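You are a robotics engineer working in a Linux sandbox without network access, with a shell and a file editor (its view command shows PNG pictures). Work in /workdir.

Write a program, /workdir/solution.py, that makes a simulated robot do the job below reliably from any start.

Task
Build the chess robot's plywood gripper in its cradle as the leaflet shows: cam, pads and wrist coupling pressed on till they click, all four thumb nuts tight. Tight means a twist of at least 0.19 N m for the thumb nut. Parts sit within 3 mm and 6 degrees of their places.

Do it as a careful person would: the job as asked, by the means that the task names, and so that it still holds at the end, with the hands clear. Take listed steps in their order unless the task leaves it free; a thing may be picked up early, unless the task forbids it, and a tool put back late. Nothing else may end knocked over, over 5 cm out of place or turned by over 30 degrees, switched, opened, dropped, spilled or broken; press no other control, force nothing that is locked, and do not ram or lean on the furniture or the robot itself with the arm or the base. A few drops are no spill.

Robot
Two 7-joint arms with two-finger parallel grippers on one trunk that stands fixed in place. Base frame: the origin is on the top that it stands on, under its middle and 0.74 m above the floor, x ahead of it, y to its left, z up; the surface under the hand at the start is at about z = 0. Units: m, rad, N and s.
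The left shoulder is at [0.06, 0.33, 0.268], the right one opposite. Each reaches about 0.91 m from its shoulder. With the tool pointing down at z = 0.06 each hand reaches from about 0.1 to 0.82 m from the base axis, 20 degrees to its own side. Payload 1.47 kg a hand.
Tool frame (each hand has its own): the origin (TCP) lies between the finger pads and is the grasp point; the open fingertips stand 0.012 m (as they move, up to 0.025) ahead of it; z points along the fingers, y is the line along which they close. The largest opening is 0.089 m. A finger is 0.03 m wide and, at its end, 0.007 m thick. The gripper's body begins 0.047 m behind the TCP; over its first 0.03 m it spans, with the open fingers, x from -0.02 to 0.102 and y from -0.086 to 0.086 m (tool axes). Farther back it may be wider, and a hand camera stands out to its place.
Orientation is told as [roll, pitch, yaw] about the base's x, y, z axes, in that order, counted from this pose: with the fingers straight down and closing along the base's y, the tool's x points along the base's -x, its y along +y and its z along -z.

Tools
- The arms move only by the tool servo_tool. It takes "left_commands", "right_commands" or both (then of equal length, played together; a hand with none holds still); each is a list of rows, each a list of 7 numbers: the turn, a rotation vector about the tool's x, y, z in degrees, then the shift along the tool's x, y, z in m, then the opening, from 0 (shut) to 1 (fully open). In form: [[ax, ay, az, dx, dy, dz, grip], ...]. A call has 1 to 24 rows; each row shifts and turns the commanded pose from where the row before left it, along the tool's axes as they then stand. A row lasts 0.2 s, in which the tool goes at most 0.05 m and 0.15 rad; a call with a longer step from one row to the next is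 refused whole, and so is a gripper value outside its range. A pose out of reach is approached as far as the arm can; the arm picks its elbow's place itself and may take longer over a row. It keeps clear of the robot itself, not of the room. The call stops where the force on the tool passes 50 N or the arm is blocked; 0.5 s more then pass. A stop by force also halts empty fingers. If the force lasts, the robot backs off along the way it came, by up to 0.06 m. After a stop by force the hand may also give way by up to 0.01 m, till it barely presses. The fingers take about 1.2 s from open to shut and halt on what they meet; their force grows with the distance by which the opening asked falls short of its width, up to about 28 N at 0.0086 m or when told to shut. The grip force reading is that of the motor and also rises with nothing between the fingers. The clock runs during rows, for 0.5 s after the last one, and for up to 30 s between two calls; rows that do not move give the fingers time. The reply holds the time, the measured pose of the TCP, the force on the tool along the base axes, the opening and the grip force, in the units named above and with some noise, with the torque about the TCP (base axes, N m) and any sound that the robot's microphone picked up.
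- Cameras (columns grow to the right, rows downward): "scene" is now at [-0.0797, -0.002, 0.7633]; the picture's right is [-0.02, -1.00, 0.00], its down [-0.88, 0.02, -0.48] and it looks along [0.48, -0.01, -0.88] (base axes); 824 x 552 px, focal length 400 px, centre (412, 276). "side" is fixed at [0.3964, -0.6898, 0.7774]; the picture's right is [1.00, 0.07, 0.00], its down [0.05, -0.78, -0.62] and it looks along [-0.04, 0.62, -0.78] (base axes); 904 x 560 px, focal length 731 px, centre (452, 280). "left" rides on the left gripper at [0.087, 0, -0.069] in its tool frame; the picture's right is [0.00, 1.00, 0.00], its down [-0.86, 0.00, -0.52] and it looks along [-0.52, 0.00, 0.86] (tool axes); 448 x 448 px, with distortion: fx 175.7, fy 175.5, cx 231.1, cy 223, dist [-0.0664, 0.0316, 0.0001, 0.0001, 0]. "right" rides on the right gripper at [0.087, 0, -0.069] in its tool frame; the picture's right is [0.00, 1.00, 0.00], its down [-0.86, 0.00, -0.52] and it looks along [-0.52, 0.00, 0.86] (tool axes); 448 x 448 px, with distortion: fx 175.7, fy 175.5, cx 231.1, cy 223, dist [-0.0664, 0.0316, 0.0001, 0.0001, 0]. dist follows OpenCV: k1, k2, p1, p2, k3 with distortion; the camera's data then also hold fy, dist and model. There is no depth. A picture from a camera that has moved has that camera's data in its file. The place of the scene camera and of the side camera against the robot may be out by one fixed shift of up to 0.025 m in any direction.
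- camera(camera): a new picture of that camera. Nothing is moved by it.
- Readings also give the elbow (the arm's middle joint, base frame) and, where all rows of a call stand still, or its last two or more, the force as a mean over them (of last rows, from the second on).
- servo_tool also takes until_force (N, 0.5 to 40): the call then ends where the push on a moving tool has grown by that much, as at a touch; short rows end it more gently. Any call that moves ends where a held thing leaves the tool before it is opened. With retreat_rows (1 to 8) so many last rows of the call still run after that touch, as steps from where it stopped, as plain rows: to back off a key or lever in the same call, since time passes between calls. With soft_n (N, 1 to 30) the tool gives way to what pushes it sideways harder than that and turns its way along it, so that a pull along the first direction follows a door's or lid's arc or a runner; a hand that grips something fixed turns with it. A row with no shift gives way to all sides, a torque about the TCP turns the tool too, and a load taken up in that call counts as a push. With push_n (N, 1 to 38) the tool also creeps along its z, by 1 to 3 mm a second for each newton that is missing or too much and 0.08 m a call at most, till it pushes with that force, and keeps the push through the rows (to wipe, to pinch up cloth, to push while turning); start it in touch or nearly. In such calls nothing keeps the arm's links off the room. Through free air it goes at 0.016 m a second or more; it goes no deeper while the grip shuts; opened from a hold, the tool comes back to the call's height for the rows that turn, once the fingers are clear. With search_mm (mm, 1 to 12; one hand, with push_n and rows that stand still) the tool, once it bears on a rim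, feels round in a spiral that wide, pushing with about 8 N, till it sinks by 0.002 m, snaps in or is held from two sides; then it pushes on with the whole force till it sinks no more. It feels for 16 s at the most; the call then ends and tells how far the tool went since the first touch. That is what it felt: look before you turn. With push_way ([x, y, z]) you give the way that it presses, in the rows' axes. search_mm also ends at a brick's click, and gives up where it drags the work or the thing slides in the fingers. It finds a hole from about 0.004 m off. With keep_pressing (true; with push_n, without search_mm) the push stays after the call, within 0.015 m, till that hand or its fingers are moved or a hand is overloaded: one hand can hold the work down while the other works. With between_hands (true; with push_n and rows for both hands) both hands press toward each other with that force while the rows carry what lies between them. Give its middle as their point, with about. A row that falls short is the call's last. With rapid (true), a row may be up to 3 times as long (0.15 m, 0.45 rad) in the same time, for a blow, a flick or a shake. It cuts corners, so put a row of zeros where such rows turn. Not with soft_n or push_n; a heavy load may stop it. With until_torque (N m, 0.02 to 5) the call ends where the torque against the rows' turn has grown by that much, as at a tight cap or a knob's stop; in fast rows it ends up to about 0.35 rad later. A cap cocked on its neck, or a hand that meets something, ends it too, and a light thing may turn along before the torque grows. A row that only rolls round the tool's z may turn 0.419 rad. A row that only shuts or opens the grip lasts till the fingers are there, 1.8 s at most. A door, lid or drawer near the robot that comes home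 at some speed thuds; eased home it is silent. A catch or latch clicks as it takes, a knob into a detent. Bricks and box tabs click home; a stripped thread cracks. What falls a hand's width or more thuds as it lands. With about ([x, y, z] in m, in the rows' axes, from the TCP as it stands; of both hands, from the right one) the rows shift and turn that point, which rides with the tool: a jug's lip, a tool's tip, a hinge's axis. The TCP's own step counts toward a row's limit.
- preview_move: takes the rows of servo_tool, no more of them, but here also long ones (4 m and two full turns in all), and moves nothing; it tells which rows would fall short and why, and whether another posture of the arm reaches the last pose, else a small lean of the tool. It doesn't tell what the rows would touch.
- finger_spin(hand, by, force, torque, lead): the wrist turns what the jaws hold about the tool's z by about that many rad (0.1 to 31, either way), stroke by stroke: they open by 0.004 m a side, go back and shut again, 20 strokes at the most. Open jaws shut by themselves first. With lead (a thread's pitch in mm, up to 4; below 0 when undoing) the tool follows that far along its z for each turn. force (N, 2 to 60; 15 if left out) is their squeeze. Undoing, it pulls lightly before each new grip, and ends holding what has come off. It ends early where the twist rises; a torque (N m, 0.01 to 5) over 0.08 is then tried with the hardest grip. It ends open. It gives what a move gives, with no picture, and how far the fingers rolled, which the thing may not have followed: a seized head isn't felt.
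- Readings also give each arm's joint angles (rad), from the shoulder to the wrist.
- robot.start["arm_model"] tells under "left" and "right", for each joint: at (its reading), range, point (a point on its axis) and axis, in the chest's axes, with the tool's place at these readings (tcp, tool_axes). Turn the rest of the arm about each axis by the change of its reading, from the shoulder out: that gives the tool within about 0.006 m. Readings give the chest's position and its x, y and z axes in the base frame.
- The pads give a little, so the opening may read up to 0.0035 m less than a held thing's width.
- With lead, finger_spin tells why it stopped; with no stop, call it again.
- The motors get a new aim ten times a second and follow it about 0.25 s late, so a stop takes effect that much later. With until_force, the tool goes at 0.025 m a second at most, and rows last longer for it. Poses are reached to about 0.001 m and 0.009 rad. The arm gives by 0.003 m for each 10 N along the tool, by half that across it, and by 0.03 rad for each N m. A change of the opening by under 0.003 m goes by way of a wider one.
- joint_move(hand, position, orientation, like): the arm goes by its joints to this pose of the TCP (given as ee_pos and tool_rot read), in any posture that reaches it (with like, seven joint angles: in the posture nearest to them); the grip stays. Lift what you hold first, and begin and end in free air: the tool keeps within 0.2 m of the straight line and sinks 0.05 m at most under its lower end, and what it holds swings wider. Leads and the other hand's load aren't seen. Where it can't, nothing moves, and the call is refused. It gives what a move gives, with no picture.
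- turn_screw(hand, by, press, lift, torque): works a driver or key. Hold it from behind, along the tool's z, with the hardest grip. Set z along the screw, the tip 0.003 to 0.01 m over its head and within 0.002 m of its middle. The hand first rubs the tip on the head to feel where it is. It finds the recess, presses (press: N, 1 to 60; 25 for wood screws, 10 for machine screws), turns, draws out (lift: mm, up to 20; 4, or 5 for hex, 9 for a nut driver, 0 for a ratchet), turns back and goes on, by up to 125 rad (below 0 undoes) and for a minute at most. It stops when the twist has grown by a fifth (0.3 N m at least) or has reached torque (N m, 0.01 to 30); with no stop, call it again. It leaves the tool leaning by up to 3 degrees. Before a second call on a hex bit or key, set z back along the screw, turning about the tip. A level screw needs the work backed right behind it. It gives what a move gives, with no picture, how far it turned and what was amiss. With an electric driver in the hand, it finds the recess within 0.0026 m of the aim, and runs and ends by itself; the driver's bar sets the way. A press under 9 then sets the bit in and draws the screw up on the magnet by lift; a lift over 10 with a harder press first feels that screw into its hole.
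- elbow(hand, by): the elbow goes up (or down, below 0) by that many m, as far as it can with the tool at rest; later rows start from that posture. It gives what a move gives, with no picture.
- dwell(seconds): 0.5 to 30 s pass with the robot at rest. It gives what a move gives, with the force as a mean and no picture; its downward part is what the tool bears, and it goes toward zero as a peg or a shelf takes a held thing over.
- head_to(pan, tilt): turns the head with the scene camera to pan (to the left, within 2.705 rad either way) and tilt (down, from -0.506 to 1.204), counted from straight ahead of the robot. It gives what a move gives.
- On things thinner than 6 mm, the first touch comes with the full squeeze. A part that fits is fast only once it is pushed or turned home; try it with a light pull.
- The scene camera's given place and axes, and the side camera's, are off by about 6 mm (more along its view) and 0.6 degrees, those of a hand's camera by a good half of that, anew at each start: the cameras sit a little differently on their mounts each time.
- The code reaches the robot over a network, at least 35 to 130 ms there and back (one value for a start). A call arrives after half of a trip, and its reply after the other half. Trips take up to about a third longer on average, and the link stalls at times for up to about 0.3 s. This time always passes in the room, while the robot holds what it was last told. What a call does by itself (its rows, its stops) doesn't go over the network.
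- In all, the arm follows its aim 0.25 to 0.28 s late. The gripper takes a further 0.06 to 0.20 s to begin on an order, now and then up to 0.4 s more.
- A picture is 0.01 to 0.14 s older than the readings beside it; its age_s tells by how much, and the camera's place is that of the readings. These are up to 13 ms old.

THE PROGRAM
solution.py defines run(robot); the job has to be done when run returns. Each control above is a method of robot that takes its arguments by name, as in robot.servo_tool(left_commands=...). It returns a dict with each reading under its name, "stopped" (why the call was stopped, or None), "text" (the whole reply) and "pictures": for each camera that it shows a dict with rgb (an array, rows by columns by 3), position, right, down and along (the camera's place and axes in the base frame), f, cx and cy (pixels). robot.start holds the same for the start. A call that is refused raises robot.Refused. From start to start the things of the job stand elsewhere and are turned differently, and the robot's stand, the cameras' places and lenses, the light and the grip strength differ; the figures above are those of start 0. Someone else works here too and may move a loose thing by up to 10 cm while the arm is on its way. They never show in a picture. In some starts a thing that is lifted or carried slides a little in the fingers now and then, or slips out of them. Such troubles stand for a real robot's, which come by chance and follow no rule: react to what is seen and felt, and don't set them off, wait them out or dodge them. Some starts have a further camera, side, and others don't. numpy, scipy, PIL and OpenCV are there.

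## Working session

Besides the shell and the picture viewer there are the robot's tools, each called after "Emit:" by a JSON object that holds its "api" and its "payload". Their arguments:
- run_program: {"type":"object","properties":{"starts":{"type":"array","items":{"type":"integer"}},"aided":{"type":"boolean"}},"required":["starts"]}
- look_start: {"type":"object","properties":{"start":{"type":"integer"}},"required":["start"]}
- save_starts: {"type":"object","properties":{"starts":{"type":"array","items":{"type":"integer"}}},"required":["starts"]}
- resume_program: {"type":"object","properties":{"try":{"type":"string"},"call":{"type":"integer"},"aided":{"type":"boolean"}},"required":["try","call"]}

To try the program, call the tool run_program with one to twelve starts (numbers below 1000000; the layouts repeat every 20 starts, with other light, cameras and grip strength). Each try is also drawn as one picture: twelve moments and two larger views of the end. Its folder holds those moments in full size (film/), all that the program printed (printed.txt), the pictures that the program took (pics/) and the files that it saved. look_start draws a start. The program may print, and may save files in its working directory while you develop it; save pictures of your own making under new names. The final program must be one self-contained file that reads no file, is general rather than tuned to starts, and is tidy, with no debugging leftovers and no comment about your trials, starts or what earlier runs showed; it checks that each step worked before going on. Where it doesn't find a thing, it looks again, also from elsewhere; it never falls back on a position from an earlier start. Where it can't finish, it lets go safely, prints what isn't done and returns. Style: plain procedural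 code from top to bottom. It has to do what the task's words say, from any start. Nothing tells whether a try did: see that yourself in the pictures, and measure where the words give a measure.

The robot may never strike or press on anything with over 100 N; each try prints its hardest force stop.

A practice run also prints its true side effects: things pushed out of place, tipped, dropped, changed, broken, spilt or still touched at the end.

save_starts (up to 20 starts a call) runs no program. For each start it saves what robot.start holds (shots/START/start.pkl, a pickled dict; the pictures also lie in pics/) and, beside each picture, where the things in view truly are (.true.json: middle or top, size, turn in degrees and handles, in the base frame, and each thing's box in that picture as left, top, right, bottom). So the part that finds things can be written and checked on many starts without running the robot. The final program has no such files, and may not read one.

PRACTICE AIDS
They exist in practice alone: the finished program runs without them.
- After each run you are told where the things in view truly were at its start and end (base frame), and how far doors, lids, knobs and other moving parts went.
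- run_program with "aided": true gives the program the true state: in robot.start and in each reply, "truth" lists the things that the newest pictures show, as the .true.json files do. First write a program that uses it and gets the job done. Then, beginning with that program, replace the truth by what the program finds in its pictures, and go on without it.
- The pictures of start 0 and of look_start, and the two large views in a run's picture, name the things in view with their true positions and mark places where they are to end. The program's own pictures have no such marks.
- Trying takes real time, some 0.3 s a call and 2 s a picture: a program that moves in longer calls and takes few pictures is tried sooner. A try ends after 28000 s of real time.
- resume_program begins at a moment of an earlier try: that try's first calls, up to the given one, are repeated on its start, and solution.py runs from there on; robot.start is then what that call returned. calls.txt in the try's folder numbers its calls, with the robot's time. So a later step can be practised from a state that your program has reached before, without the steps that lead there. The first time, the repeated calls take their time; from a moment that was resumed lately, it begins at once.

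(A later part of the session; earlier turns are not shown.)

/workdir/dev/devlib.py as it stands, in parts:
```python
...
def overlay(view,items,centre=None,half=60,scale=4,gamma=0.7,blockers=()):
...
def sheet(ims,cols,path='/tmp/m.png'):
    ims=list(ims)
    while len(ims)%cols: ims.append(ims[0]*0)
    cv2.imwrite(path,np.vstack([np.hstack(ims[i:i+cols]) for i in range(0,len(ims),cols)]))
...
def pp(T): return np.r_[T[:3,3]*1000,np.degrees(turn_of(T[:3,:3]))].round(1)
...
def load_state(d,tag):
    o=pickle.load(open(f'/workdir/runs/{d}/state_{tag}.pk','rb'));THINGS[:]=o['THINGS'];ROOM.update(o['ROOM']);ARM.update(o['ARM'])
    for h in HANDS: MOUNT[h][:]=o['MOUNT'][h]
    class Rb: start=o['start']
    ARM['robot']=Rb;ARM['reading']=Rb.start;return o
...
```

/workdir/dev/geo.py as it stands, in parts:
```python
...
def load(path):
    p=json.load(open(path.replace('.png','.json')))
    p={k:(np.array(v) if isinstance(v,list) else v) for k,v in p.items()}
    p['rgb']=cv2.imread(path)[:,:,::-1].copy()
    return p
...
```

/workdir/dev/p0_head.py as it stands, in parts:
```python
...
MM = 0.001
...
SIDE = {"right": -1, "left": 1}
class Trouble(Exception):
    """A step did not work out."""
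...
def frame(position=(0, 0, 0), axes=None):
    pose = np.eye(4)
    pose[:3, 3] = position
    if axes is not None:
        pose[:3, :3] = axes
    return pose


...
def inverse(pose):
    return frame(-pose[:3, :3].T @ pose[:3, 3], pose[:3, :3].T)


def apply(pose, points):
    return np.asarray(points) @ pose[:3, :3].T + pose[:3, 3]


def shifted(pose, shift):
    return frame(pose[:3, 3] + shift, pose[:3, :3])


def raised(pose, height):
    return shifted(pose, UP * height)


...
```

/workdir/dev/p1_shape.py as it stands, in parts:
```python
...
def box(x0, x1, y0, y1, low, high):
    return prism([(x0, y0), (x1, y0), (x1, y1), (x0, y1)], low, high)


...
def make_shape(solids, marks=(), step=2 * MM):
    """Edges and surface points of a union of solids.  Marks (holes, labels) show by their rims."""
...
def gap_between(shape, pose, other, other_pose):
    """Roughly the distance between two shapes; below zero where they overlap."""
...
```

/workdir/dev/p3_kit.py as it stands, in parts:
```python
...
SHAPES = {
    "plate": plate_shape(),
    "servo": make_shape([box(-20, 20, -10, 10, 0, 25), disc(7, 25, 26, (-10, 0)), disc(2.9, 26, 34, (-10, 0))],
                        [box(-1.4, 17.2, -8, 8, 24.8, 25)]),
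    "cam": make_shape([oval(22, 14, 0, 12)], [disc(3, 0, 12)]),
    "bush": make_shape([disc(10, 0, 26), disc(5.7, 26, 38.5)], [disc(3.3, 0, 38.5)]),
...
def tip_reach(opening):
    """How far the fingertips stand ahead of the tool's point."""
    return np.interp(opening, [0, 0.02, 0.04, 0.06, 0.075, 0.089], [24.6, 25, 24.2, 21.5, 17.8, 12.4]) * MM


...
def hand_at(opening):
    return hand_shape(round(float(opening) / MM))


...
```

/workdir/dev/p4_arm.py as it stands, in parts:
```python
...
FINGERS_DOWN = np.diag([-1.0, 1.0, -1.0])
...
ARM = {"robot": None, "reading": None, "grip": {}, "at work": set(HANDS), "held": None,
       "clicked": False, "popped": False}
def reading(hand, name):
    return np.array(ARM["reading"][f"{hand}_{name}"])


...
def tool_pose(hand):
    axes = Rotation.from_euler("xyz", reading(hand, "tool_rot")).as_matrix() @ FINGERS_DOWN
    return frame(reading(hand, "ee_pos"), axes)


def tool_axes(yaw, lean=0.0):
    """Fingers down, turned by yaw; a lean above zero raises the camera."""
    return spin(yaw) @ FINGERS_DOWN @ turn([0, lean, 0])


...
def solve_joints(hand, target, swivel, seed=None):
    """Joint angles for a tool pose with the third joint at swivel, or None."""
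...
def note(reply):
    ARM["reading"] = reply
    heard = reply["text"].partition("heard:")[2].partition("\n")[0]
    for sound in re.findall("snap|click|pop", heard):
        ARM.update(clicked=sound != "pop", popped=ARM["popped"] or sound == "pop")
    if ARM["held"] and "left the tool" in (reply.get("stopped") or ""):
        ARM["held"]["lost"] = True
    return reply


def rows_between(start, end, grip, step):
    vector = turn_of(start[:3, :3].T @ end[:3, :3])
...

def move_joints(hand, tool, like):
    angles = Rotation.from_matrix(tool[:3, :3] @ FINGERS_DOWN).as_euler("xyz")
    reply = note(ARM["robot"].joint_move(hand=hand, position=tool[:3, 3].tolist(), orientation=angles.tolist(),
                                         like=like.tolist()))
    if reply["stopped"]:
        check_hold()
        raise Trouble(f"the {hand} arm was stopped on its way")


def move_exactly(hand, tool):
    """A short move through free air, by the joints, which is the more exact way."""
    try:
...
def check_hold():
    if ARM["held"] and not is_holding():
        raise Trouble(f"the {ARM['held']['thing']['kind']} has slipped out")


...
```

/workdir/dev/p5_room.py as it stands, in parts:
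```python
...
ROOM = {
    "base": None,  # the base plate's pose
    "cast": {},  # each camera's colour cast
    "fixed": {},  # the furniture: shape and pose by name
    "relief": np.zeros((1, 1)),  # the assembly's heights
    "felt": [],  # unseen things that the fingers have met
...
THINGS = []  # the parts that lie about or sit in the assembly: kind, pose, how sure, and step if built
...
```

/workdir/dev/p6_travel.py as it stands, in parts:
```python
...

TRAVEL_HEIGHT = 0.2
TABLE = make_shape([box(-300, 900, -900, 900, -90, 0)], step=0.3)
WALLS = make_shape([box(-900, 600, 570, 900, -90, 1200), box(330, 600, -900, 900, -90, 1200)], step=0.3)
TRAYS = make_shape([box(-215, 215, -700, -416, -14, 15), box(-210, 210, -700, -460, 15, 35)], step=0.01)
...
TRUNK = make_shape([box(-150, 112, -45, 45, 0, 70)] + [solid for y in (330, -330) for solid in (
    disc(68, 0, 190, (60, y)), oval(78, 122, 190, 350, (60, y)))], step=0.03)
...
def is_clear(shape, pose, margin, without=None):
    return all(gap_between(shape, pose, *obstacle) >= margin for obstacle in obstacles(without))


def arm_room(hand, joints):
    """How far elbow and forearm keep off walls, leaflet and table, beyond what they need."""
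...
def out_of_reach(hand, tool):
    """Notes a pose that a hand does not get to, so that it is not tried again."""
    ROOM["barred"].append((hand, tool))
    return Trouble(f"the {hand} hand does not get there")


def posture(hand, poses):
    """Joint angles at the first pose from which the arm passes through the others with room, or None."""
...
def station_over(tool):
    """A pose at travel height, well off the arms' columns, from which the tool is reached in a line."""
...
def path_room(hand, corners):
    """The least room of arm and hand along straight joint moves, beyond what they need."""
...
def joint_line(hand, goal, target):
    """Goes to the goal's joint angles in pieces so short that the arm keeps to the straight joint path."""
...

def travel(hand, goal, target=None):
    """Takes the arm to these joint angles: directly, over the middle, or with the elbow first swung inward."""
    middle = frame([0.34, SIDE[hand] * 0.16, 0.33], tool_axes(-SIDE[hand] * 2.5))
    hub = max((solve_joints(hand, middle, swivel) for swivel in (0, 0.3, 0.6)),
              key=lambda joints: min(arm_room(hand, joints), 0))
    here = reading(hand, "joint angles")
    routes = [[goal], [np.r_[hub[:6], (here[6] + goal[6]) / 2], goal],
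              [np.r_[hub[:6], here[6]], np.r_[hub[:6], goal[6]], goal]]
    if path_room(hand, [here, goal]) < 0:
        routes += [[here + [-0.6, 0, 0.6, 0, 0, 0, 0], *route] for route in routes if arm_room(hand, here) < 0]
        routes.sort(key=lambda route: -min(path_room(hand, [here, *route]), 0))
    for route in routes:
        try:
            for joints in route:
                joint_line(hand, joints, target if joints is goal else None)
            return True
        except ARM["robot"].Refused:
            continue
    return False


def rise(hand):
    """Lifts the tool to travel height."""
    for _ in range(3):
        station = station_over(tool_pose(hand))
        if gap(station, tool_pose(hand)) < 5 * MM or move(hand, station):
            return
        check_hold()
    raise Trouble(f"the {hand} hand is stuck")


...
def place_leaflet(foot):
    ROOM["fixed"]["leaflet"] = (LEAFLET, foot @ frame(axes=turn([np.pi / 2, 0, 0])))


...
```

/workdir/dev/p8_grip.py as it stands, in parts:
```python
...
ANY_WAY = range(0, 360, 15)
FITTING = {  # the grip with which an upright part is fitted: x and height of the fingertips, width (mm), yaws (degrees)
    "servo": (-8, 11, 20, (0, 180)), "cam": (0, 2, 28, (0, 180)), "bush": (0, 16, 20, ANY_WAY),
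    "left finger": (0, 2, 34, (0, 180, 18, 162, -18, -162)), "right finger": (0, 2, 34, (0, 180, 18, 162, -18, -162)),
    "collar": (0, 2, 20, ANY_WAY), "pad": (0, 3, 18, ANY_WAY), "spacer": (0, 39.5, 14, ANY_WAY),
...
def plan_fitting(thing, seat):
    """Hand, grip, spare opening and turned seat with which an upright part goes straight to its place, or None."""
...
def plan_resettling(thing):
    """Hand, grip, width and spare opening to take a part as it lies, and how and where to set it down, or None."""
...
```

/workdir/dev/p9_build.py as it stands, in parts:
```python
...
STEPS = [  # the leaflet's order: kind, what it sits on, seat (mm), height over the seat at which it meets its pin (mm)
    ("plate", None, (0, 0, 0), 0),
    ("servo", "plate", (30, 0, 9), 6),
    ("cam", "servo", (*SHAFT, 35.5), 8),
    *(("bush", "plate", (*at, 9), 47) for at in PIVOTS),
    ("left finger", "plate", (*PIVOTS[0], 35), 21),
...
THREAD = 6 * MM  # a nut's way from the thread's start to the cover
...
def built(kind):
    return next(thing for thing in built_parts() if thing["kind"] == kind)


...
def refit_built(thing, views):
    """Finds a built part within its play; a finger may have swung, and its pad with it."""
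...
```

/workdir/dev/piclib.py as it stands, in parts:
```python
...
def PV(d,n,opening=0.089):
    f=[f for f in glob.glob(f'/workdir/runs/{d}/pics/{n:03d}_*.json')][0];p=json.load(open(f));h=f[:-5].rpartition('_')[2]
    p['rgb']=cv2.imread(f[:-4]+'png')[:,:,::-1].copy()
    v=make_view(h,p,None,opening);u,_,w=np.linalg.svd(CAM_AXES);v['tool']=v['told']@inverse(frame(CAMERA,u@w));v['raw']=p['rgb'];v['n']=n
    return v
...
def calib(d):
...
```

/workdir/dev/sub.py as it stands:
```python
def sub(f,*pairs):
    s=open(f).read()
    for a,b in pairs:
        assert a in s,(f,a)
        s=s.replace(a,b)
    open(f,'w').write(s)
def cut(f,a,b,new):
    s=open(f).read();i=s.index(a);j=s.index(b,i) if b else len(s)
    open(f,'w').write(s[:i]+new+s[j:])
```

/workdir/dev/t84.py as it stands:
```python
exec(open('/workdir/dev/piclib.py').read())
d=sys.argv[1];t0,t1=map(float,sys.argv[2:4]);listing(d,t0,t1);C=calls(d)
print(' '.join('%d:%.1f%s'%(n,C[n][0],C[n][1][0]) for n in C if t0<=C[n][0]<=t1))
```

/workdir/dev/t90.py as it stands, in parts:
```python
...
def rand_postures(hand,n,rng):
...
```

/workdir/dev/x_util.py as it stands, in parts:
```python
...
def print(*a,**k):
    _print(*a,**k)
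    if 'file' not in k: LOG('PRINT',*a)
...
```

```bash
cd /workdir/dev; cat > /tmp/ed.py <<'E'
from sub import *
s=open('p6_travel.py').read()
a=s.index('def travel(hand, goal');b=s.index('def rise(hand)')
s=s[:a]+'''def routes_to(hand, goal):
    """Ways to these joint angles: directly, by postures over the middle, or with the elbow first swung inward."""
    yield [goal]
    here = reading(hand, "joint angles")
    hubs = [solve_joints(hand, frame([x, SIDE[hand] * y, 0.33], tool_axes(-SIDE[hand] * 2.5)), swivel)
            for x, y in HUBS for swivel in (0, 0.3, 0.6, -0.3, -0.6)]
    hubs = [hub[:6] for hub in hubs if hub is not None and arm_room(hand, hub) >= 0]
    for hub in hubs:
        yield [np.r_[hub, (here[6] + goal[6]) / 2], goal]
    first = max((np.r_[hub, here[6]] for hub in hubs), key=lambda hub: min(path_room(hand, [here, hub]), 0))
    last = max((np.r_[hub, goal[6]] for hub in hubs), key=lambda hub: min(path_room(hand, [hub, goal]), 0))
    yield [first, last, goal]
    if arm_room(hand, here) < 0:
        for route in ([goal], [first, goal], [first, last, goal]):
            yield [here + [-0.6, 0, 0.6, 0, 0, 0, 0], *route]


def roomy_routes(hand, goal):
    """The routes with room, and after them those that use up less than half of the arm's reserve."""
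    narrow = []
    for route in routes_to(hand, goal):
        here = reading(hand, "joint angles")
        room = path_room(hand, [here, *route])
        if room > -3 * MM:
            yield route
        elif room > min(arm_room(hand, here), 0) - 0.03:
            narrow.append((room, route))
    for _, route in sorted(narrow, key=lambda entry: -entry[0]):
        yield route


def travel(hand, goal, target=None):
    """Takes the arm to these joint angles; False where no route serves."""
    for route in itertools.islice(roomy_routes(hand, goal), 3):
        try:
            for joints in route:
                joint_line(hand, joints, target if joints is goal else None)
            return True
        except ARM["robot"].Refused:
            continue
    return False


'''+s[b:]
s=s.replace('TRAVEL_HEIGHT = 0.2\n','TRAVEL_HEIGHT = 0.2\nHUBS = ((0.34, 0.16), (0.44, 0.05), (0.42, -0.15), (0.47, 0.2))  # x, and y toward the arm\'s own side\n')
open('p6_travel.py','w').write(s)
sub('p4_arm.py',('''def move_joints(hand, tool, like):
    angles = Rotation.from_matrix(tool[:3, :3] @ FINGERS_DOWN).as_euler("xyz")
    reply = note(ARM["robot"].joint_move(hand=hand, position=tool[:3, 3].tolist(), orientation=angles.tolist(),
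                                         like=like.tolist()))
    if reply["stopped"]:
        check_hold()
        raise Trouble(f"the {hand} arm was stopped on its way")
''','''def move_joints(hand, tool, like):
    """Goes to a pose by the joints; where the arm is stopped, it goes back the way it came."""
    for goal, joints in ((tool, like), (tool_pose(hand), reading(hand, "joint angles"))):
        angles = Rotation.from_matrix(goal[:3, :3] @ FINGERS_DOWN).as_euler("xyz")
        reply = note(ARM["robot"].joint_move(hand=hand, position=goal[:3, 3].tolist(), orientation=angles.tolist(),
                                             like=joints.tolist()))
        if goal is tool and not reply["stopped"]:
            return
        check_hold()
    raise out_of_reach(hand, tool)
'''),('''        ARM["held"]["lost"] = True
    return reply
''','''        ARM["held"]["lost"] = True
    for knock in re.findall(".*(?:leant on|was blocked).*", reply["text"])[:1]:
        print(f"A knock: {knock}.")
    return reply
'''))
sub('p8_grip.py',('"cam": (0, 2, 28, (0, 180)), "bush": (0, 16, 20, ANY_WAY),','"bush": (0, 16, 20, ANY_WAY),\n    "cam": (0, 2, 28, (10, 190, -10, 170)),  # a little off its short axis, where it does not rock between the pads'))
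E
PYTHONPATH=. python /tmp/ed.py; cat > t91.py <<'E'
exec(open('/workdir/dev/t90.py').read().split("if __name__")[0])
import collections
def setq(hand,q): ARM['reading']=dict(ARM['reading']);ARM['reading'][hand+'_joint angles']=list(q)
def test(hand,pairs):
    R=[];t=T_.time();K=collections.Counter();tm=0
    for here,goal in pairs:
        setq(hand,here);t0=T_.time();r=next(roomy_routes(hand,goal),None);tm=max(tm,T_.time()-t0)
        if r is None: print('NONE',here[:4],goal[:4],max(path_room(hand,[here,*x]) for x in routes_to(hand,goal)));continue
        x=path_room(hand,[here,*r]);R.append(x);K[len(r)]+=1
        if x<-0.012: print(round(x,3),len(r),here[:4],goal[:4])
    print(hand,np.percentile(R,[0,1,2,5,10,50]),K,round(T_.time()-t),round(tm,1))
P=pickle.load(open('/tmp/P.pk','rb'));rng=np.random.default_rng(1)
test('left',list(zip(P,P[1:])))
N=[p for p in P if p[2]<-0.1]+[np.array([1.1271,0.0746,-0.9,2.1118,-0.4725,1.261,2.1945])]
stowq=np.array([-0.15,-0.9,0,1.4,0,1.5,0])
test('left',[(a,P[i]) for a in N for i in rng.integers(0,300,5)]+[(P[i],a) for a in N for i in rng.integers(0,300,2)]+[(a,stowq) for a in N+P[:40]]+[(stowq,a) for a in N+P[:40]])
Q=rand_postures('right',80,rng);test('right',list(zip(Q,Q[1:])))
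E
OMP_NUM_THREADS=1 python t91.py
```

```text
left [-0.003  -0.0026 -0.0025 -0.0011  0.0001  0.0197] Counter({1: 251, 2: 48}) 39 1.5
-0.015 3 [ 2.7737 -0.8759 -0.9     2.6939] [-0.15 -0.9   0.    1.4 ]
-0.015 3 [-0.15 -0.9   0.    1.4 ] [ 2.7737 -0.8759 -0.9     2.6939]
left [-0.0153 -0.0107 -0.0088 -0.0066 -0.0051  0.0029] Counter({2: 127, 1: 77, 3: 2}) 63 3.1
right [-0.002  -0.0007  0.0016  0.0084  0.016   0.0335] Counter({1: 76, 2: 3}) 4 0.1
```

```bash
cd /workdir/dev; cat > t92.py <<'E'
exec(open('/workdir/dev/devlib.py').read())
class Rb: pass
for f in sorted(glob.glob('/workdir/shots/*/start.pkl'),key=lambda f:int(f.split('/')[-2])):
    s=pickle.load(open(f,'rb'));Rb.start=s;ARM['robot']=Rb;ARM['reading']=s;ROOM['fixed'].clear()
    ROOM["fixed"].update(trunk=(TRUNK, frame()), walls=(WALLS, frame([0.4, -0.09, 0])));place_leaflet(frame([0.5, 0, 0]))
    hand='left';here=reading(hand,'joint angles')
    postures = [np.array([outward, -0.9, 0, 1.4, 0, 1.5, 0]) for outward in (0, -0.15, -0.3)]
    goal = max(postures, key=lambda joints: min(arm_room(hand, joints), 0))
    r=next(roomy_routes(hand,goal),None)
    st=station_over(frame([0.38,-0.14,0.33],tool_axes(-0.3)));g=posture('right',[st]);r2=next(roomy_routes('right',g),None)
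    def worst(r):
        c=[here,*r];return min(arm_room(hand,a+(b-a)*u) for a,b in zip(c,c[1:]) for u in np.linspace(0,1,30))
    print(f.split('/')[-2],here[:4].round(2),'here %.3f'%arm_room(hand,here),r and (len(r),round(worst(r),3),r[0][:3].round(2)),'| right',r2 and (len(r2),round(path_room('right',[reading('right','joint angles'),*r2]),3)))
E
OMP_NUM_THREADS=1 python t92.py
```

```text
0 [ 0.65 -0.43 -0.29  2.24] here -0.094 (3, np.float64(-0.094), array([0.55, 0.53, 0.6 ])) | right (1, np.float64(0.111))
1 [ 0.69 -0.57 -0.37  2.28] here -0.124 (3, np.float64(-0.124), array([0.55, 0.53, 0.6 ])) | right (1, np.float64(0.125))
2 [-0.74 -0.63  0.45  2.29] here 0.054 (1, np.float64(0.018), array([-0.3, -0.9,  0. ])) | right (1, np.float64(0.117))
3 [ 0.79 -0.57 -0.24  2.22] here -0.117 (3, np.float64(-0.117), array([0.55, 0.53, 0.6 ])) | right (1, np.float64(0.121))
4 [ 0.66 -0.63 -0.16  2.2 ] here -0.116 (3, np.float64(-0.116), array([0.55, 0.53, 0.6 ])) | right (1, np.float64(0.127))
5 [ 0.81 -0.57 -0.25  2.17] here -0.118 (3, np.float64(-0.118), array([0.55, 0.53, 0.6 ])) | right (1, np.float64(0.093))
6 [ 0.35 -0.45 -0.08  2.33] here -0.072 (3, np.float64(-0.072), array([0.55, 0.53, 0.6 ])) | right (1, np.float64(0.136))
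7 [ 0.54 -0.5  -0.25  2.33] here -0.098 (3, np.float64(-0.098), array([0.55, 0.53, 0.6 ])) | right (1, np.float64(0.124))
8 [ 0.65 -0.42 -0.29  2.22] here -0.093 (3, np.float64(-0.093), array([0.55, 0.53, 0.6 ])) | right (1, np.float64(0.115))
9 [-1.14 -0.3   0.76  2.1 ] here -0.018 (3, np.float64(-0.018), array([-0.3 , -0.67,  0.6 ])) | right (1, np.float64(0.141))
10 [ 1.24 -0.34 -0.84  2.03] here -0.104 (3, np.float64(-0.104), array([0.93, 0.47, 0.  ])) | right (1, np.float64(0.124))
11 [ 0.63 -0.47 -0.3   2.3 ] here -0.102 (3, np.float64(-0.102), array([0.55, 0.53, 0.6 ])) | right (1, np.float64(0.111))
12 [ 0.62 -0.59 -0.33  2.26] here -0.121 (3, np.float64(-0.121), array([0.55, 0.53, 0.6 ])) | right (1, np.float64(0.128))
13 [ 0.94 -0.44 -0.65  2.07] here -0.125 (3, np.float64(-0.125), array([0.73, 0.49, 0.3 ])) | right (1, np.float64(0.113))
14 [ 1.08 -0.63 -0.44  2.23] here -0.144 (2, np.float64(-0.144), array([0.55, 0.53, 0.6 ])) | right (1, np.float64(0.109))
15 [-0.77 -0.37  0.22  2.16] here -0.076 (3, np.float64(-0.076), array([-0.3 , -0.67,  0.6 ])) | right (1, np.float64(0.12))
16 [ 0.51 -0.47  0.    2.22] here -0.073 (3, np.float64(-0.073), array([0.55, 0.53, 0.6 ])) | right (1, np.float64(0.125))
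17 [ 1.19 -0.33 -0.79  2.  ] here -0.102 (3, np.float64(-0.102), array([0.93, 0.47, 0.  ])) | right (1, np.float64(0.125))
18 [ 1.43 -0.66 -0.9   2.29] here -0.171 (2, np.float64(-0.171), array([0.73, 0.49, 0.3 ])) | right (1, np.float64(0.13))
19 [-0.91 -0.59  0.6   2.15] here 0.065 (1, np.float64(0.018), array([-0.3, -0.9,  0. ])) | right (1, np.float64(0.123))
56 [ 0.57 -0.27 -0.39  2.2 ] here -0.076 (3, np.float64(-0.076), array([0.55, 0.53, 0.6 ])) | right (1, np.float64(0.125))
```

```bash
cd /workdir/dev; cat > t93.py <<'E'
exec(open('/workdir/dev/devlib.py').read())
o=load_state('037_start207','001');ARM['held']=None
nut=min((t for t in THINGS if t['kind']=='nut'),key=lambda t:np.linalg.norm(t['pose'][:2,3]-[0.293,-0.224]))
seat=ROOM['base']@frame(np.multiply(STEPS[19][2],MM))
nut['pose']=frame([0.2058,-0.318,0]);ROOM['felt']=[]
for k in range(4):
    plan=plan_fitting(nut,seat)
    if plan: hand,tool,op=plan[0],nut['pose']@plan[1],0.026+plan[2]
    else:
        plan=plan_resettling(nut)
        if not plan: print('no plan');break
        hand,tool,op=plan[0],nut['pose']@plan[1],plan[2]+plan[3]
    mat=gap_between(hand_at(op),tool,*ROOM['fixed']['mat'])
    print(k,len(plan),hand,pp(tool),op,'gap to mat',round(mat*1000,1))
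    if mat>3*MM: break
    stop=raised(tool,0.014-(tool[2,3]-tip_reach(op)))
    half,tip=op/MM/2+4,tip_reach(op)/MM
    under=[(make_shape([box(x - 3, x + 3, y - 2.5, y + 2.5, tip, tip + 2)]), stop) for x in (0, 12, -12) for y in (half, -half)]
    new=[spot for spot in under if not is_clear(*spot, 2.5 * MM)];print('  felt',[np.round(s['middle']*1000) for s,_ in new]);ROOM['felt']+=new or under[:2]
E
OMP_NUM_THREADS=1 python t93.py; grep -n "def gap_between" -A16 p1_shape.py
```

```text
0 4 left [ 205.8 -318.    27.8  180.    -0.     0. ] 0.033 gap to mat 1.6
  felt [array([12., 20., 25.]), array([ 12., -20.,  25.])]
1 7 left [ 196.8 -318.    26.8  180.    -0.     0. ] 0.042 gap to mat 9.6
86:def gap_between(shape, pose, other, other_pose):
87-    """Roughly the distance between two shapes; below zero where they overlap."""
88-    relative = inverse(pose) @ other_pose
89-    least = depth_outside(shape["solids"], apply(relative, other["middle"])) - other["radius"]
90-    if least > 0.03:
91-        return least
92-    return min(depth_outside(shape["solids"], apply(relative, other["point"])).min(),
93-               depth_outside(other["solids"], apply(inverse(relative), shape["point"])).min())
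94-
95-
96-def hidden(solids, points, eye):
97-    """Which of the points the solids hide from the eye."""
98-    result = np.zeros(len(points), bool)
99-    rays = eye - points
100-    offsets = np.array([solid["middle"] for solid in solids])[:, None] - points
101-    misses = offsets - np.clip(dot(offsets, rays) / dot(rays, rays), 0, 1)[..., None] * rays
102-    close = dot(misses, misses) < np.array([[solid["radius"] ** 2] for solid in solids])
```

```bash
cd /workdir/dev; cat > /tmp/ed.py <<'E'
from sub import *
sub('p6_travel.py',('''    hubs = [solve_joints(hand, frame([x, SIDE[hand] * y, 0.33], tool_axes(-SIDE[hand] * 2.5)), swivel)
            for x, y in HUBS for swivel in (0, 0.3, 0.6, -0.3, -0.6)]
''','''    spots = HUBS if ARM["at work"] == {hand} else HUBS[:1]
    hubs = [solve_joints(hand, frame([x, SIDE[hand] * y, 0.33], tool_axes(-SIDE[hand] * 2.5)), swivel)
            for x, y in spots for swivel in (0, 0.3, 0.6, -0.3, -0.6)]
'''))
E
PYTHONPATH=. python /tmp/ed.py; OMP_NUM_THREADS=1 python t92.py | cut -c1-120; cat p7_find.py | sed -n 215,346p
```

```text
0 [ 0.65 -0.43 -0.29  2.24] here -0.094 (2, np.float64(-0.094), array([ 0.05, -0.43,  0.31])) | right (1, np.float64(0.1
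1 [ 0.69 -0.57 -0.37  2.28] here -0.124 (3, np.float64(-0.124), array([-0.3 , -0.67,  0.6 ])) | right (1, np.float64(0.1
2 [-0.74 -0.63  0.45  2.29] here 0.054 (1, np.float64(0.018), array([-0.3, -0.9,  0. ])) | right (1, np.float64(0.117))
3 [ 0.79 -0.57 -0.24  2.22] here -0.117 (2, np.float64(-0.117), array([ 0.19, -0.57,  0.36])) | right (1, np.float64(0.1
4 [ 0.66 -0.63 -0.16  2.2 ] here -0.116 (3, np.float64(-0.116), array([-0.3 , -0.67,  0.6 ])) | right (1, np.float64(0.1
5 [ 0.81 -0.57 -0.25  2.17] here -0.118 (2, np.float64(-0.118), array([ 0.21, -0.57,  0.35])) | right (1, np.float64(0.0
6 [ 0.35 -0.45 -0.08  2.33] here -0.072 (2, np.float64(-0.072), array([-0.25, -0.45,  0.52])) | right (1, np.float64(0.1
7 [ 0.54 -0.5  -0.25  2.33] here -0.098 (2, np.float64(-0.098), array([-0.06, -0.5 ,  0.35])) | right (1, np.float64(0.1
8 [ 0.65 -0.42 -0.29  2.22] here -0.093 (2, np.float64(-0.093), array([ 0.05, -0.42,  0.31])) | right (1, np.float64(0.1
9 [-1.14 -0.3   0.76  2.1 ] here -0.018 (3, np.float64(-0.018), array([-0.3 , -0.67,  0.6 ])) | right (1, np.float64(0.1
10 [ 1.24 -0.34 -0.84  2.03] here -0.104 (2, np.float64(-0.104), array([ 0.64, -0.34, -0.24])) | right (1, np.float64(0.
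11 [ 0.63 -0.47 -0.3   2.3 ] here -0.102 (2, np.float64(-0.102), array([ 0.03, -0.47,  0.3 ])) | right (1, np.float64(0.
12 [ 0.62 -0.59 -0.33  2.26] here -0.121 (3, np.float64(-0.121), array([-0.3 , -0.67,  0.6 ])) | right (1, np.float64(0.
13 [ 0.94 -0.44 -0.65  2.07] here -0.125 (2, np.float64(-0.125), array([ 0.34, -0.44, -0.05])) | right (1, np.float64(0.
14 [ 1.08 -0.63 -0.44  2.23] here -0.144 (2, np.float64(-0.144), array([ 0.48, -0.63,  0.16])) | right (1, np.float64(0.
15 [-0.77 -0.37  0.22  2.16] here -0.076 (3, np.float64(-0.076), array([-0.3 , -0.67,  0.6 ])) | right (1, np.float64(0.
16 [ 0.51 -0.47  0.    2.22] here -0.073 (2, np.float64(-0.073), array([-0.09, -0.47,  0.6 ])) | right (1, np.float64(0.
17 [ 1.19 -0.33 -0.79  2.  ] here -0.102 (2, np.float64(-0.102), array([ 0.59, -0.33, -0.19])) | right (1, np.float64(0.
18 [ 1.43 -0.66 -0.9   2.29] here -0.171 (2, np.float64(-0.171), array([ 0.83, -0.66, -0.3 ])) | right (1, np.float64(0.
19 [-0.91 -0.59  0.6   2.15] here 0.065 (1, np.float64(0.018), array([-0.3, -0.9,  0. ])) | right (1, np.float64(0.123))
56 [ 0.57 -0.27 -0.39  2.2 ] here -0.076 (2, np.float64(-0.076), array([-0.03, -0.27,  0.21])) | right (1, np.float64(0.
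    """For each family of colours, the spots over the table that most views show in it, the clearest first."""
    step = 4 * MM
    layer = grid([*low, 2 * MM], [*high, 2 * MM], step)[:, :, 0]
    levels = [layer + UP * step * level for level in range(round(top / step))]
    shares = np.stack([votes(views, points) * (points[..., 2] > floor_height(points)) for points in levels], -1)
    seeds = {}
    for colours in FAMILIES:
        share = sum(shares[COLOURS.index(colour)] for colour in colours)
        strength = ndimage.gaussian_filter(share, 1.3 if colours == ("wood",) else 0.8)
        peaks = np.argwhere((strength > 0.33) & (strength == ndimage.maximum_filter(strength, 5)))
        seeds[colours] = layer[0, 0] + step * peaks[np.argsort(-strength[tuple(peaks.T)])]
    return seeds


def is_borne_out(thing, views):
    """False where a loose thing is in doubt, or where views near it do not show it."""
    middle = middle_of(thing)
    near = [view for view in best_views(views, middle) if np.linalg.norm(view["told"][:3, 3] - middle) < 0.24]
    return "step" in thing or thing["sure"] > 0 and (
        len(near) < 3 or certainty(thing["kind"], thing["pose"], near, blockers_near(middle, thing)) > 0.25)


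def is_phantom(thing):
    """Whether a doubtful find lies where a close look for its like has already been in vain."""
    return thing["sure"] < 0.5 and any(kind == thing["kind"] and np.linalg.norm(middle_of(thing) - point) < 0.015
                                       for kind, point in ROOM["bare"])


def off_the_mat(point):
    """The way from the mat to a point beside it, which is the way in which things topple from its edge."""
    local = apply(inverse(ROOM["base"]), point)
    return ROOM["base"][:3, :3] @ unit(local - np.clip(local, [-0.19, -0.37, -1], [0.09, 0.37, 1]))


def name_seeds(views, seeds, wanted, least, centre):
    """Adds the parts of the wanted kinds that the views show about the seeds with at least this certainty."""
    for colours in FAMILIES:
        for seed in seeds[colours][:60]:
            kinds = [kind for kind in FAMILIES[colours] if wanted(kind, seed)]
            if kinds and share_of(colours, views, seed) > 0.4:
                thing = identify(kinds, seed, views)
                if thing and thing["sure"] > least and not is_phantom(thing):
                    thing["close"] = centre is not None and np.linalg.norm(middle_of(thing)[:2] - centre[:2]) < 0.05
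                    head_toward(thing, UP + off_the_mat(middle_of(thing)))
                    THINGS.append(thing)
                    LOG("found", thing["kind"], pp(thing["pose"]), "tilt", round(np.degrees(tilt_of(thing["pose"]))), round(thing["sure"], 2))
                    explain_thing(views, thing)


def search_assembly(views, centre):
    """Looks for lost parts on and among the built ones."""
    sort_colours(views)
    explain(views, CRADLE, ROOM["base"], ["wood"])
    for thing in THINGS:
        explain(views, SHAPES[thing["kind"]], thing["pose"], TINTS[thing["kind"]])
    LOG("search assembly", [view.get("n") for view in views])
    low, high = ROOM["base"][:2, 3] + [[-0.14, -0.085], [0.09, 0.085]]
    name_seeds(views, find_seeds(views, low, high, 0.11), lambda kind, _: missing(kind) > 0, 0.4, centre)


def find_parts(views, centre=None):
    """Brings the known things up to date with the views, about one point or all over the table."""
    low, high = ROOM["base"][:2, 3] + [[-0.31, -0.424], [0.23, 0.48]]
    if centre is not None:
        low, high = np.maximum(low, centre[:2] - 0.13), np.minimum(high, centre[:2] + 0.13)
    sort_colours(views)
    map_relief()
    THINGS[:] = [thing for thing in THINGS if is_borne_out(thing, views)]
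    explain(views, CRADLE, ROOM["base"], ["wood", *PALE])
    explain(views, TRAY_RIM, ROOM["base"], PALE)
    explain(views, LETTERING, ROOM["base"], PALE)
    explain(views, TRAYS, ROOM["base"], ["orange", "red", "brass", "blue", "wood"])
    for name in ("leaflet", "trunk"):
        explain(views, *ROOM["fixed"][name], COLOURS[1:])
    for thing in THINGS:
        explain_thing(views, thing)
    name_seeds(views, find_seeds(views, low, high, 0.072), is_wanted, 0.3, centre)
    THINGS.sort(key=lambda thing: -thing["sure"])
    for number in reversed(range(len(THINGS))):
        if missing(THINGS[number]["kind"]) < 0:
            DEBUG(None, [THINGS[number]], 0)
            del THINGS[number]
    if centre is not None and gap_xy(frame(centre), ROOM["base"]) < 0.13 and any(missing(kind) > 0 for kind in SHAPES):
        search_assembly(views, centre)


def views_round(target, distance):
    """Pictures of a point from all sides, by the hand that gets more of them and from farther off if need be."""
    for distance in (distance, distance + 0.05, distance + 0.1):
        tools = [viewpoint(target, distance, np.radians(yaw), np.radians(lean), row)
                 for yaw, lean, row in ((0, -12, 200), (75, -12, 200), (145, 0, 130), (215, -12, 200), (290, -12, 200))]
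        counts = {hand: sum(can_go(hand, tool, WIDEST) for tool in tools) for hand in hands_in_turn()}
        if max(counts.values()) >= 2:
            break
    return views_from(max(counts, key=counts.get), tools)


def look_round(thing):
    """Finds a loose thing anew in close views from all sides of where it was last known to be."""
    map_relief()
    middle = middle_of(thing)
    target = np.clip(middle, [0.1, -0.6, 0.02], [0.7, 0.6, max(0.03, floor_height(middle) + 0.01)])
    lost_before = missing(thing["kind"])
    THINGS[:] = [other for other in THINGS if other is not thing]
    views = views_round(target, 0.19)
    LOG("look round", thing["kind"], target, [view.get("n") for view in views])
    find_parts(views, target)
    alike = [other for other in THINGS if other["kind"] == thing["kind"] and "step" not in other]
    same = min(alike, key=lambda other: gap_xy(frame(middle_of(other)), frame(middle)), default=None)
    if same and gap_xy(frame(middle_of(same)), frame(middle)) < 0.04:
        toppled = (middle_of(same) - thing["pose"][:3, 3]) * [1, 1, 0] / 0.05
        head_toward(same, thing["pose"][:3, 2] + toppled + (0 if thing["kind"] in CLICKING else 2 * UP))
    elif not thing["close"]:
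        ROOM["bare"].append((thing["kind"], middle))
    if missing(thing["kind"]) > lost_before:
        search_table(0.0)


def search_table(shift):
    find_parts([view for hand in hands_in_turn() for view in survey_views(hand, shift)])


def refit(thing, views, spread, offsets=(np.eye(4),)):
    """Fits a known thing again from its pose and from these offsets to it; tells how well the best fit agrees."""
    shape, blockers = SHAPES[thing["kind"]], blockers_near(middle_of(thing), thing)
    poses = [fit(shape, thing["pose"] @ offset, views, spread, blockers=blockers) for offset in offsets]
    scores = [agreement(shape, pose, views, blockers) for pose in poses]
    LOG("refit", thing["kind"], pp(inverse(thing["pose"]) @ poses[np.argmax(scores)]), round(agreement(shape, thing["pose"], views, blockers), 2), round(max(scores), 2), [view.get("n") for view in views[:1]])
    thing["pose"] = poses[np.argmax(scores)]
    return max(scores)
```

```bash
cd /workdir/dev; OMP_NUM_THREADS=1 python t84.py 036_start208 1690 3000 2>/dev/null | cut -c1-200 | grep -v "^[0-9]*:"; for s in 200 201 202 203 204 205 206 209 210 211; do echo -n "$s: "; OMP_NUM_THREADS=1 python t84.py 036_start$s 0 9000 2>/dev/null | grep -v "^[0-9]*:" | awk '/lean 0$/ && $0 ~ / 1(5[89]|6[01])\.[0-9]?\]| 1(5[89]|6[01])\. \]/ && $0 ~ /\[ ?3(2[0-9]|7[0-9])/ && /yaw -?0 /{printf "%s(%s) ",$1,$4}'; echo; done
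```

```text
1029 call 962 1705.2 left [374.  -65.8 156. ] yaw 161 lean 0
1041 call 974 1725.9 right [ 547.3 -291.3   74.1] yaw 15 lean 0
1049 call 982 1741.7 right [420.  -20.7 127.6] yaw -30 lean 0
1058 call 991 1755.3 right [422.4 -23.6 146.2] yaw -30 lean 0
1063 call 996 1761.1 right [376.5 -19.4 158.7] yaw 0 lean 0
1089 call 1021 1794.5 right [376.6 -20.  159.8] yaw 0 lean 0
1104 call 1036 1813.1 right [377.3 -21.3 159.2] yaw 0 lean 0
1119 call 1051 1843.6 right [376.5 -21.8 159.3] yaw 0 lean 0
1134 call 1066 1873.7 right [398.2 -23.1 172.9] yaw 0 lean 12
1138 call 1070 1882.3 right [415.4 -45.2 173.8] yaw 75 lean 12
1143 call 1074 1886.7 right [358.7  22.  194.6] yaw 145 lean 0
1147 call 1078 1891.7 right [439.4 -11.  175.6] yaw -145 lean 12
1151 call 1082 1896.5 right [411.   -2.2 174.7] yaw -70 lean 12
200: 505(690.2) 1093(1675.8) 
201: 727(1077.4) 752(1108.2) 768(1127.1) 1401(2183.2) 1416(2204.5) 
202: 643(920.9) 659(942.9) 1850(2957.8) 1865(2978.6) 1880(2998.4) 
203: 715(1054.5) 1347(2096.4) 
204: 493(661.2) 1182(1856.3) 1197(1874.3) 
205: 636(903.7) 651(922.8) 1368(2111.3) 1393(2141.9) 
206: 1206(1703.2) 1221(1722.5) 1696(2544.8) 
209: 573(849.6) 599(880.0) 1252(1962.6) 1277(1992.1) 
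210: 593(838.1) 609(857.8) 1476(2311.0) 
211: 579(835.5) 1046(1644.3) 
```

```bash
cd /workdir/dev; cat > t94.py <<'E'
exec(open('/workdir/dev/piclib.py').read())
def LOG(*a): pass
d=sys.argv[1];calib(d);b=ROOM['base'];ims=[]
for i,(kind,_,seat,_) in enumerate(STEPS[1:],1):
    p=b@frame(np.multiply(seat,MM)) 
    if kind=='nut': p=raised(p,-THREAD)
    THINGS.append(dict(kind=kind,pose=p,seat=p,step=i,sure=1))
plate=built('plate');pads=[t for t in THINGS if t['kind']=='pad']
for n in map(int,sys.argv[2:]):
    v=PV(d,n);sc=[refit_built(t,[v]) for t in (plate,*pads)]
    on_plate = [plate["pose"] @ inverse(plate["seat"]) @ pad["seat"] for pad in pads]
    places = [(pad, shifted(place, (pad["seat"] - place)[:3, 3] / 3)) for pad, place in zip(pads, on_plate)]
    print(n,np.round(sc,2),'plate',pp(inverse(b)@plate['pose']),[pp(inverse(place)@pad['pose'])[:2] for pad,place in places],[pp(pad['pose'])[:2] for pad in pads])
    ims.append(overlay(v,[(SHAPES['pad'],p['pose']) for p in pads]+[(SHAPES['plate'],plate['pose'])],centre=apply(b,[-0.09,0,0.05]),half=80,scale=3.5,blockers=[]))
sheet(ims,2)
E
OMP_NUM_THREADS=1 python t94.py 036_start208 1063 1089 1104 1119
```

```text
base [420.1 -22.6  14.   -0.    0.    0. ] {'right': array([-2.8,  4.4,  3.5,  3.5, -5.2, -6.4]), 'left': array([-0.2, -0.3,  3.8, -1.8,  1.5,  2.2])}
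1063 [0.55 0.81 0.59] plate [ 0.6  0.1  0.   0.   0.  -0.2] [array([0.2, 3.1]), array([-0.2,  5.8])] [array([302.8,   4.8]), array([302.3, -40.4])]
1089 [0.58 0.34 0.51] plate [ 0.8  0.2  0.   0.   0.  -0.5] [array([-0.8, -4.3]), array([ 0.1, -0.2])] [array([301.9,  -2.1]), array([302.6, -46. ])]
1104 [0.57 0.31 0.57] plate [ 0.8 -0.1  0.   0.   0.  -0.6] [array([-0.7, 13. ]), array([ 0.2, -0.1])] [array([302.2,  15.2]), array([302.7, -46. ])]
1119 [0.59 0.62 0.56] plate [ 0.6 -0.1  0.   0.   0.  -0.6] [array([  0.1, -11.2]), array([ 0.2, -0.2])] [array([302.7,  -9. ]), array([302.6, -46. ])]
```

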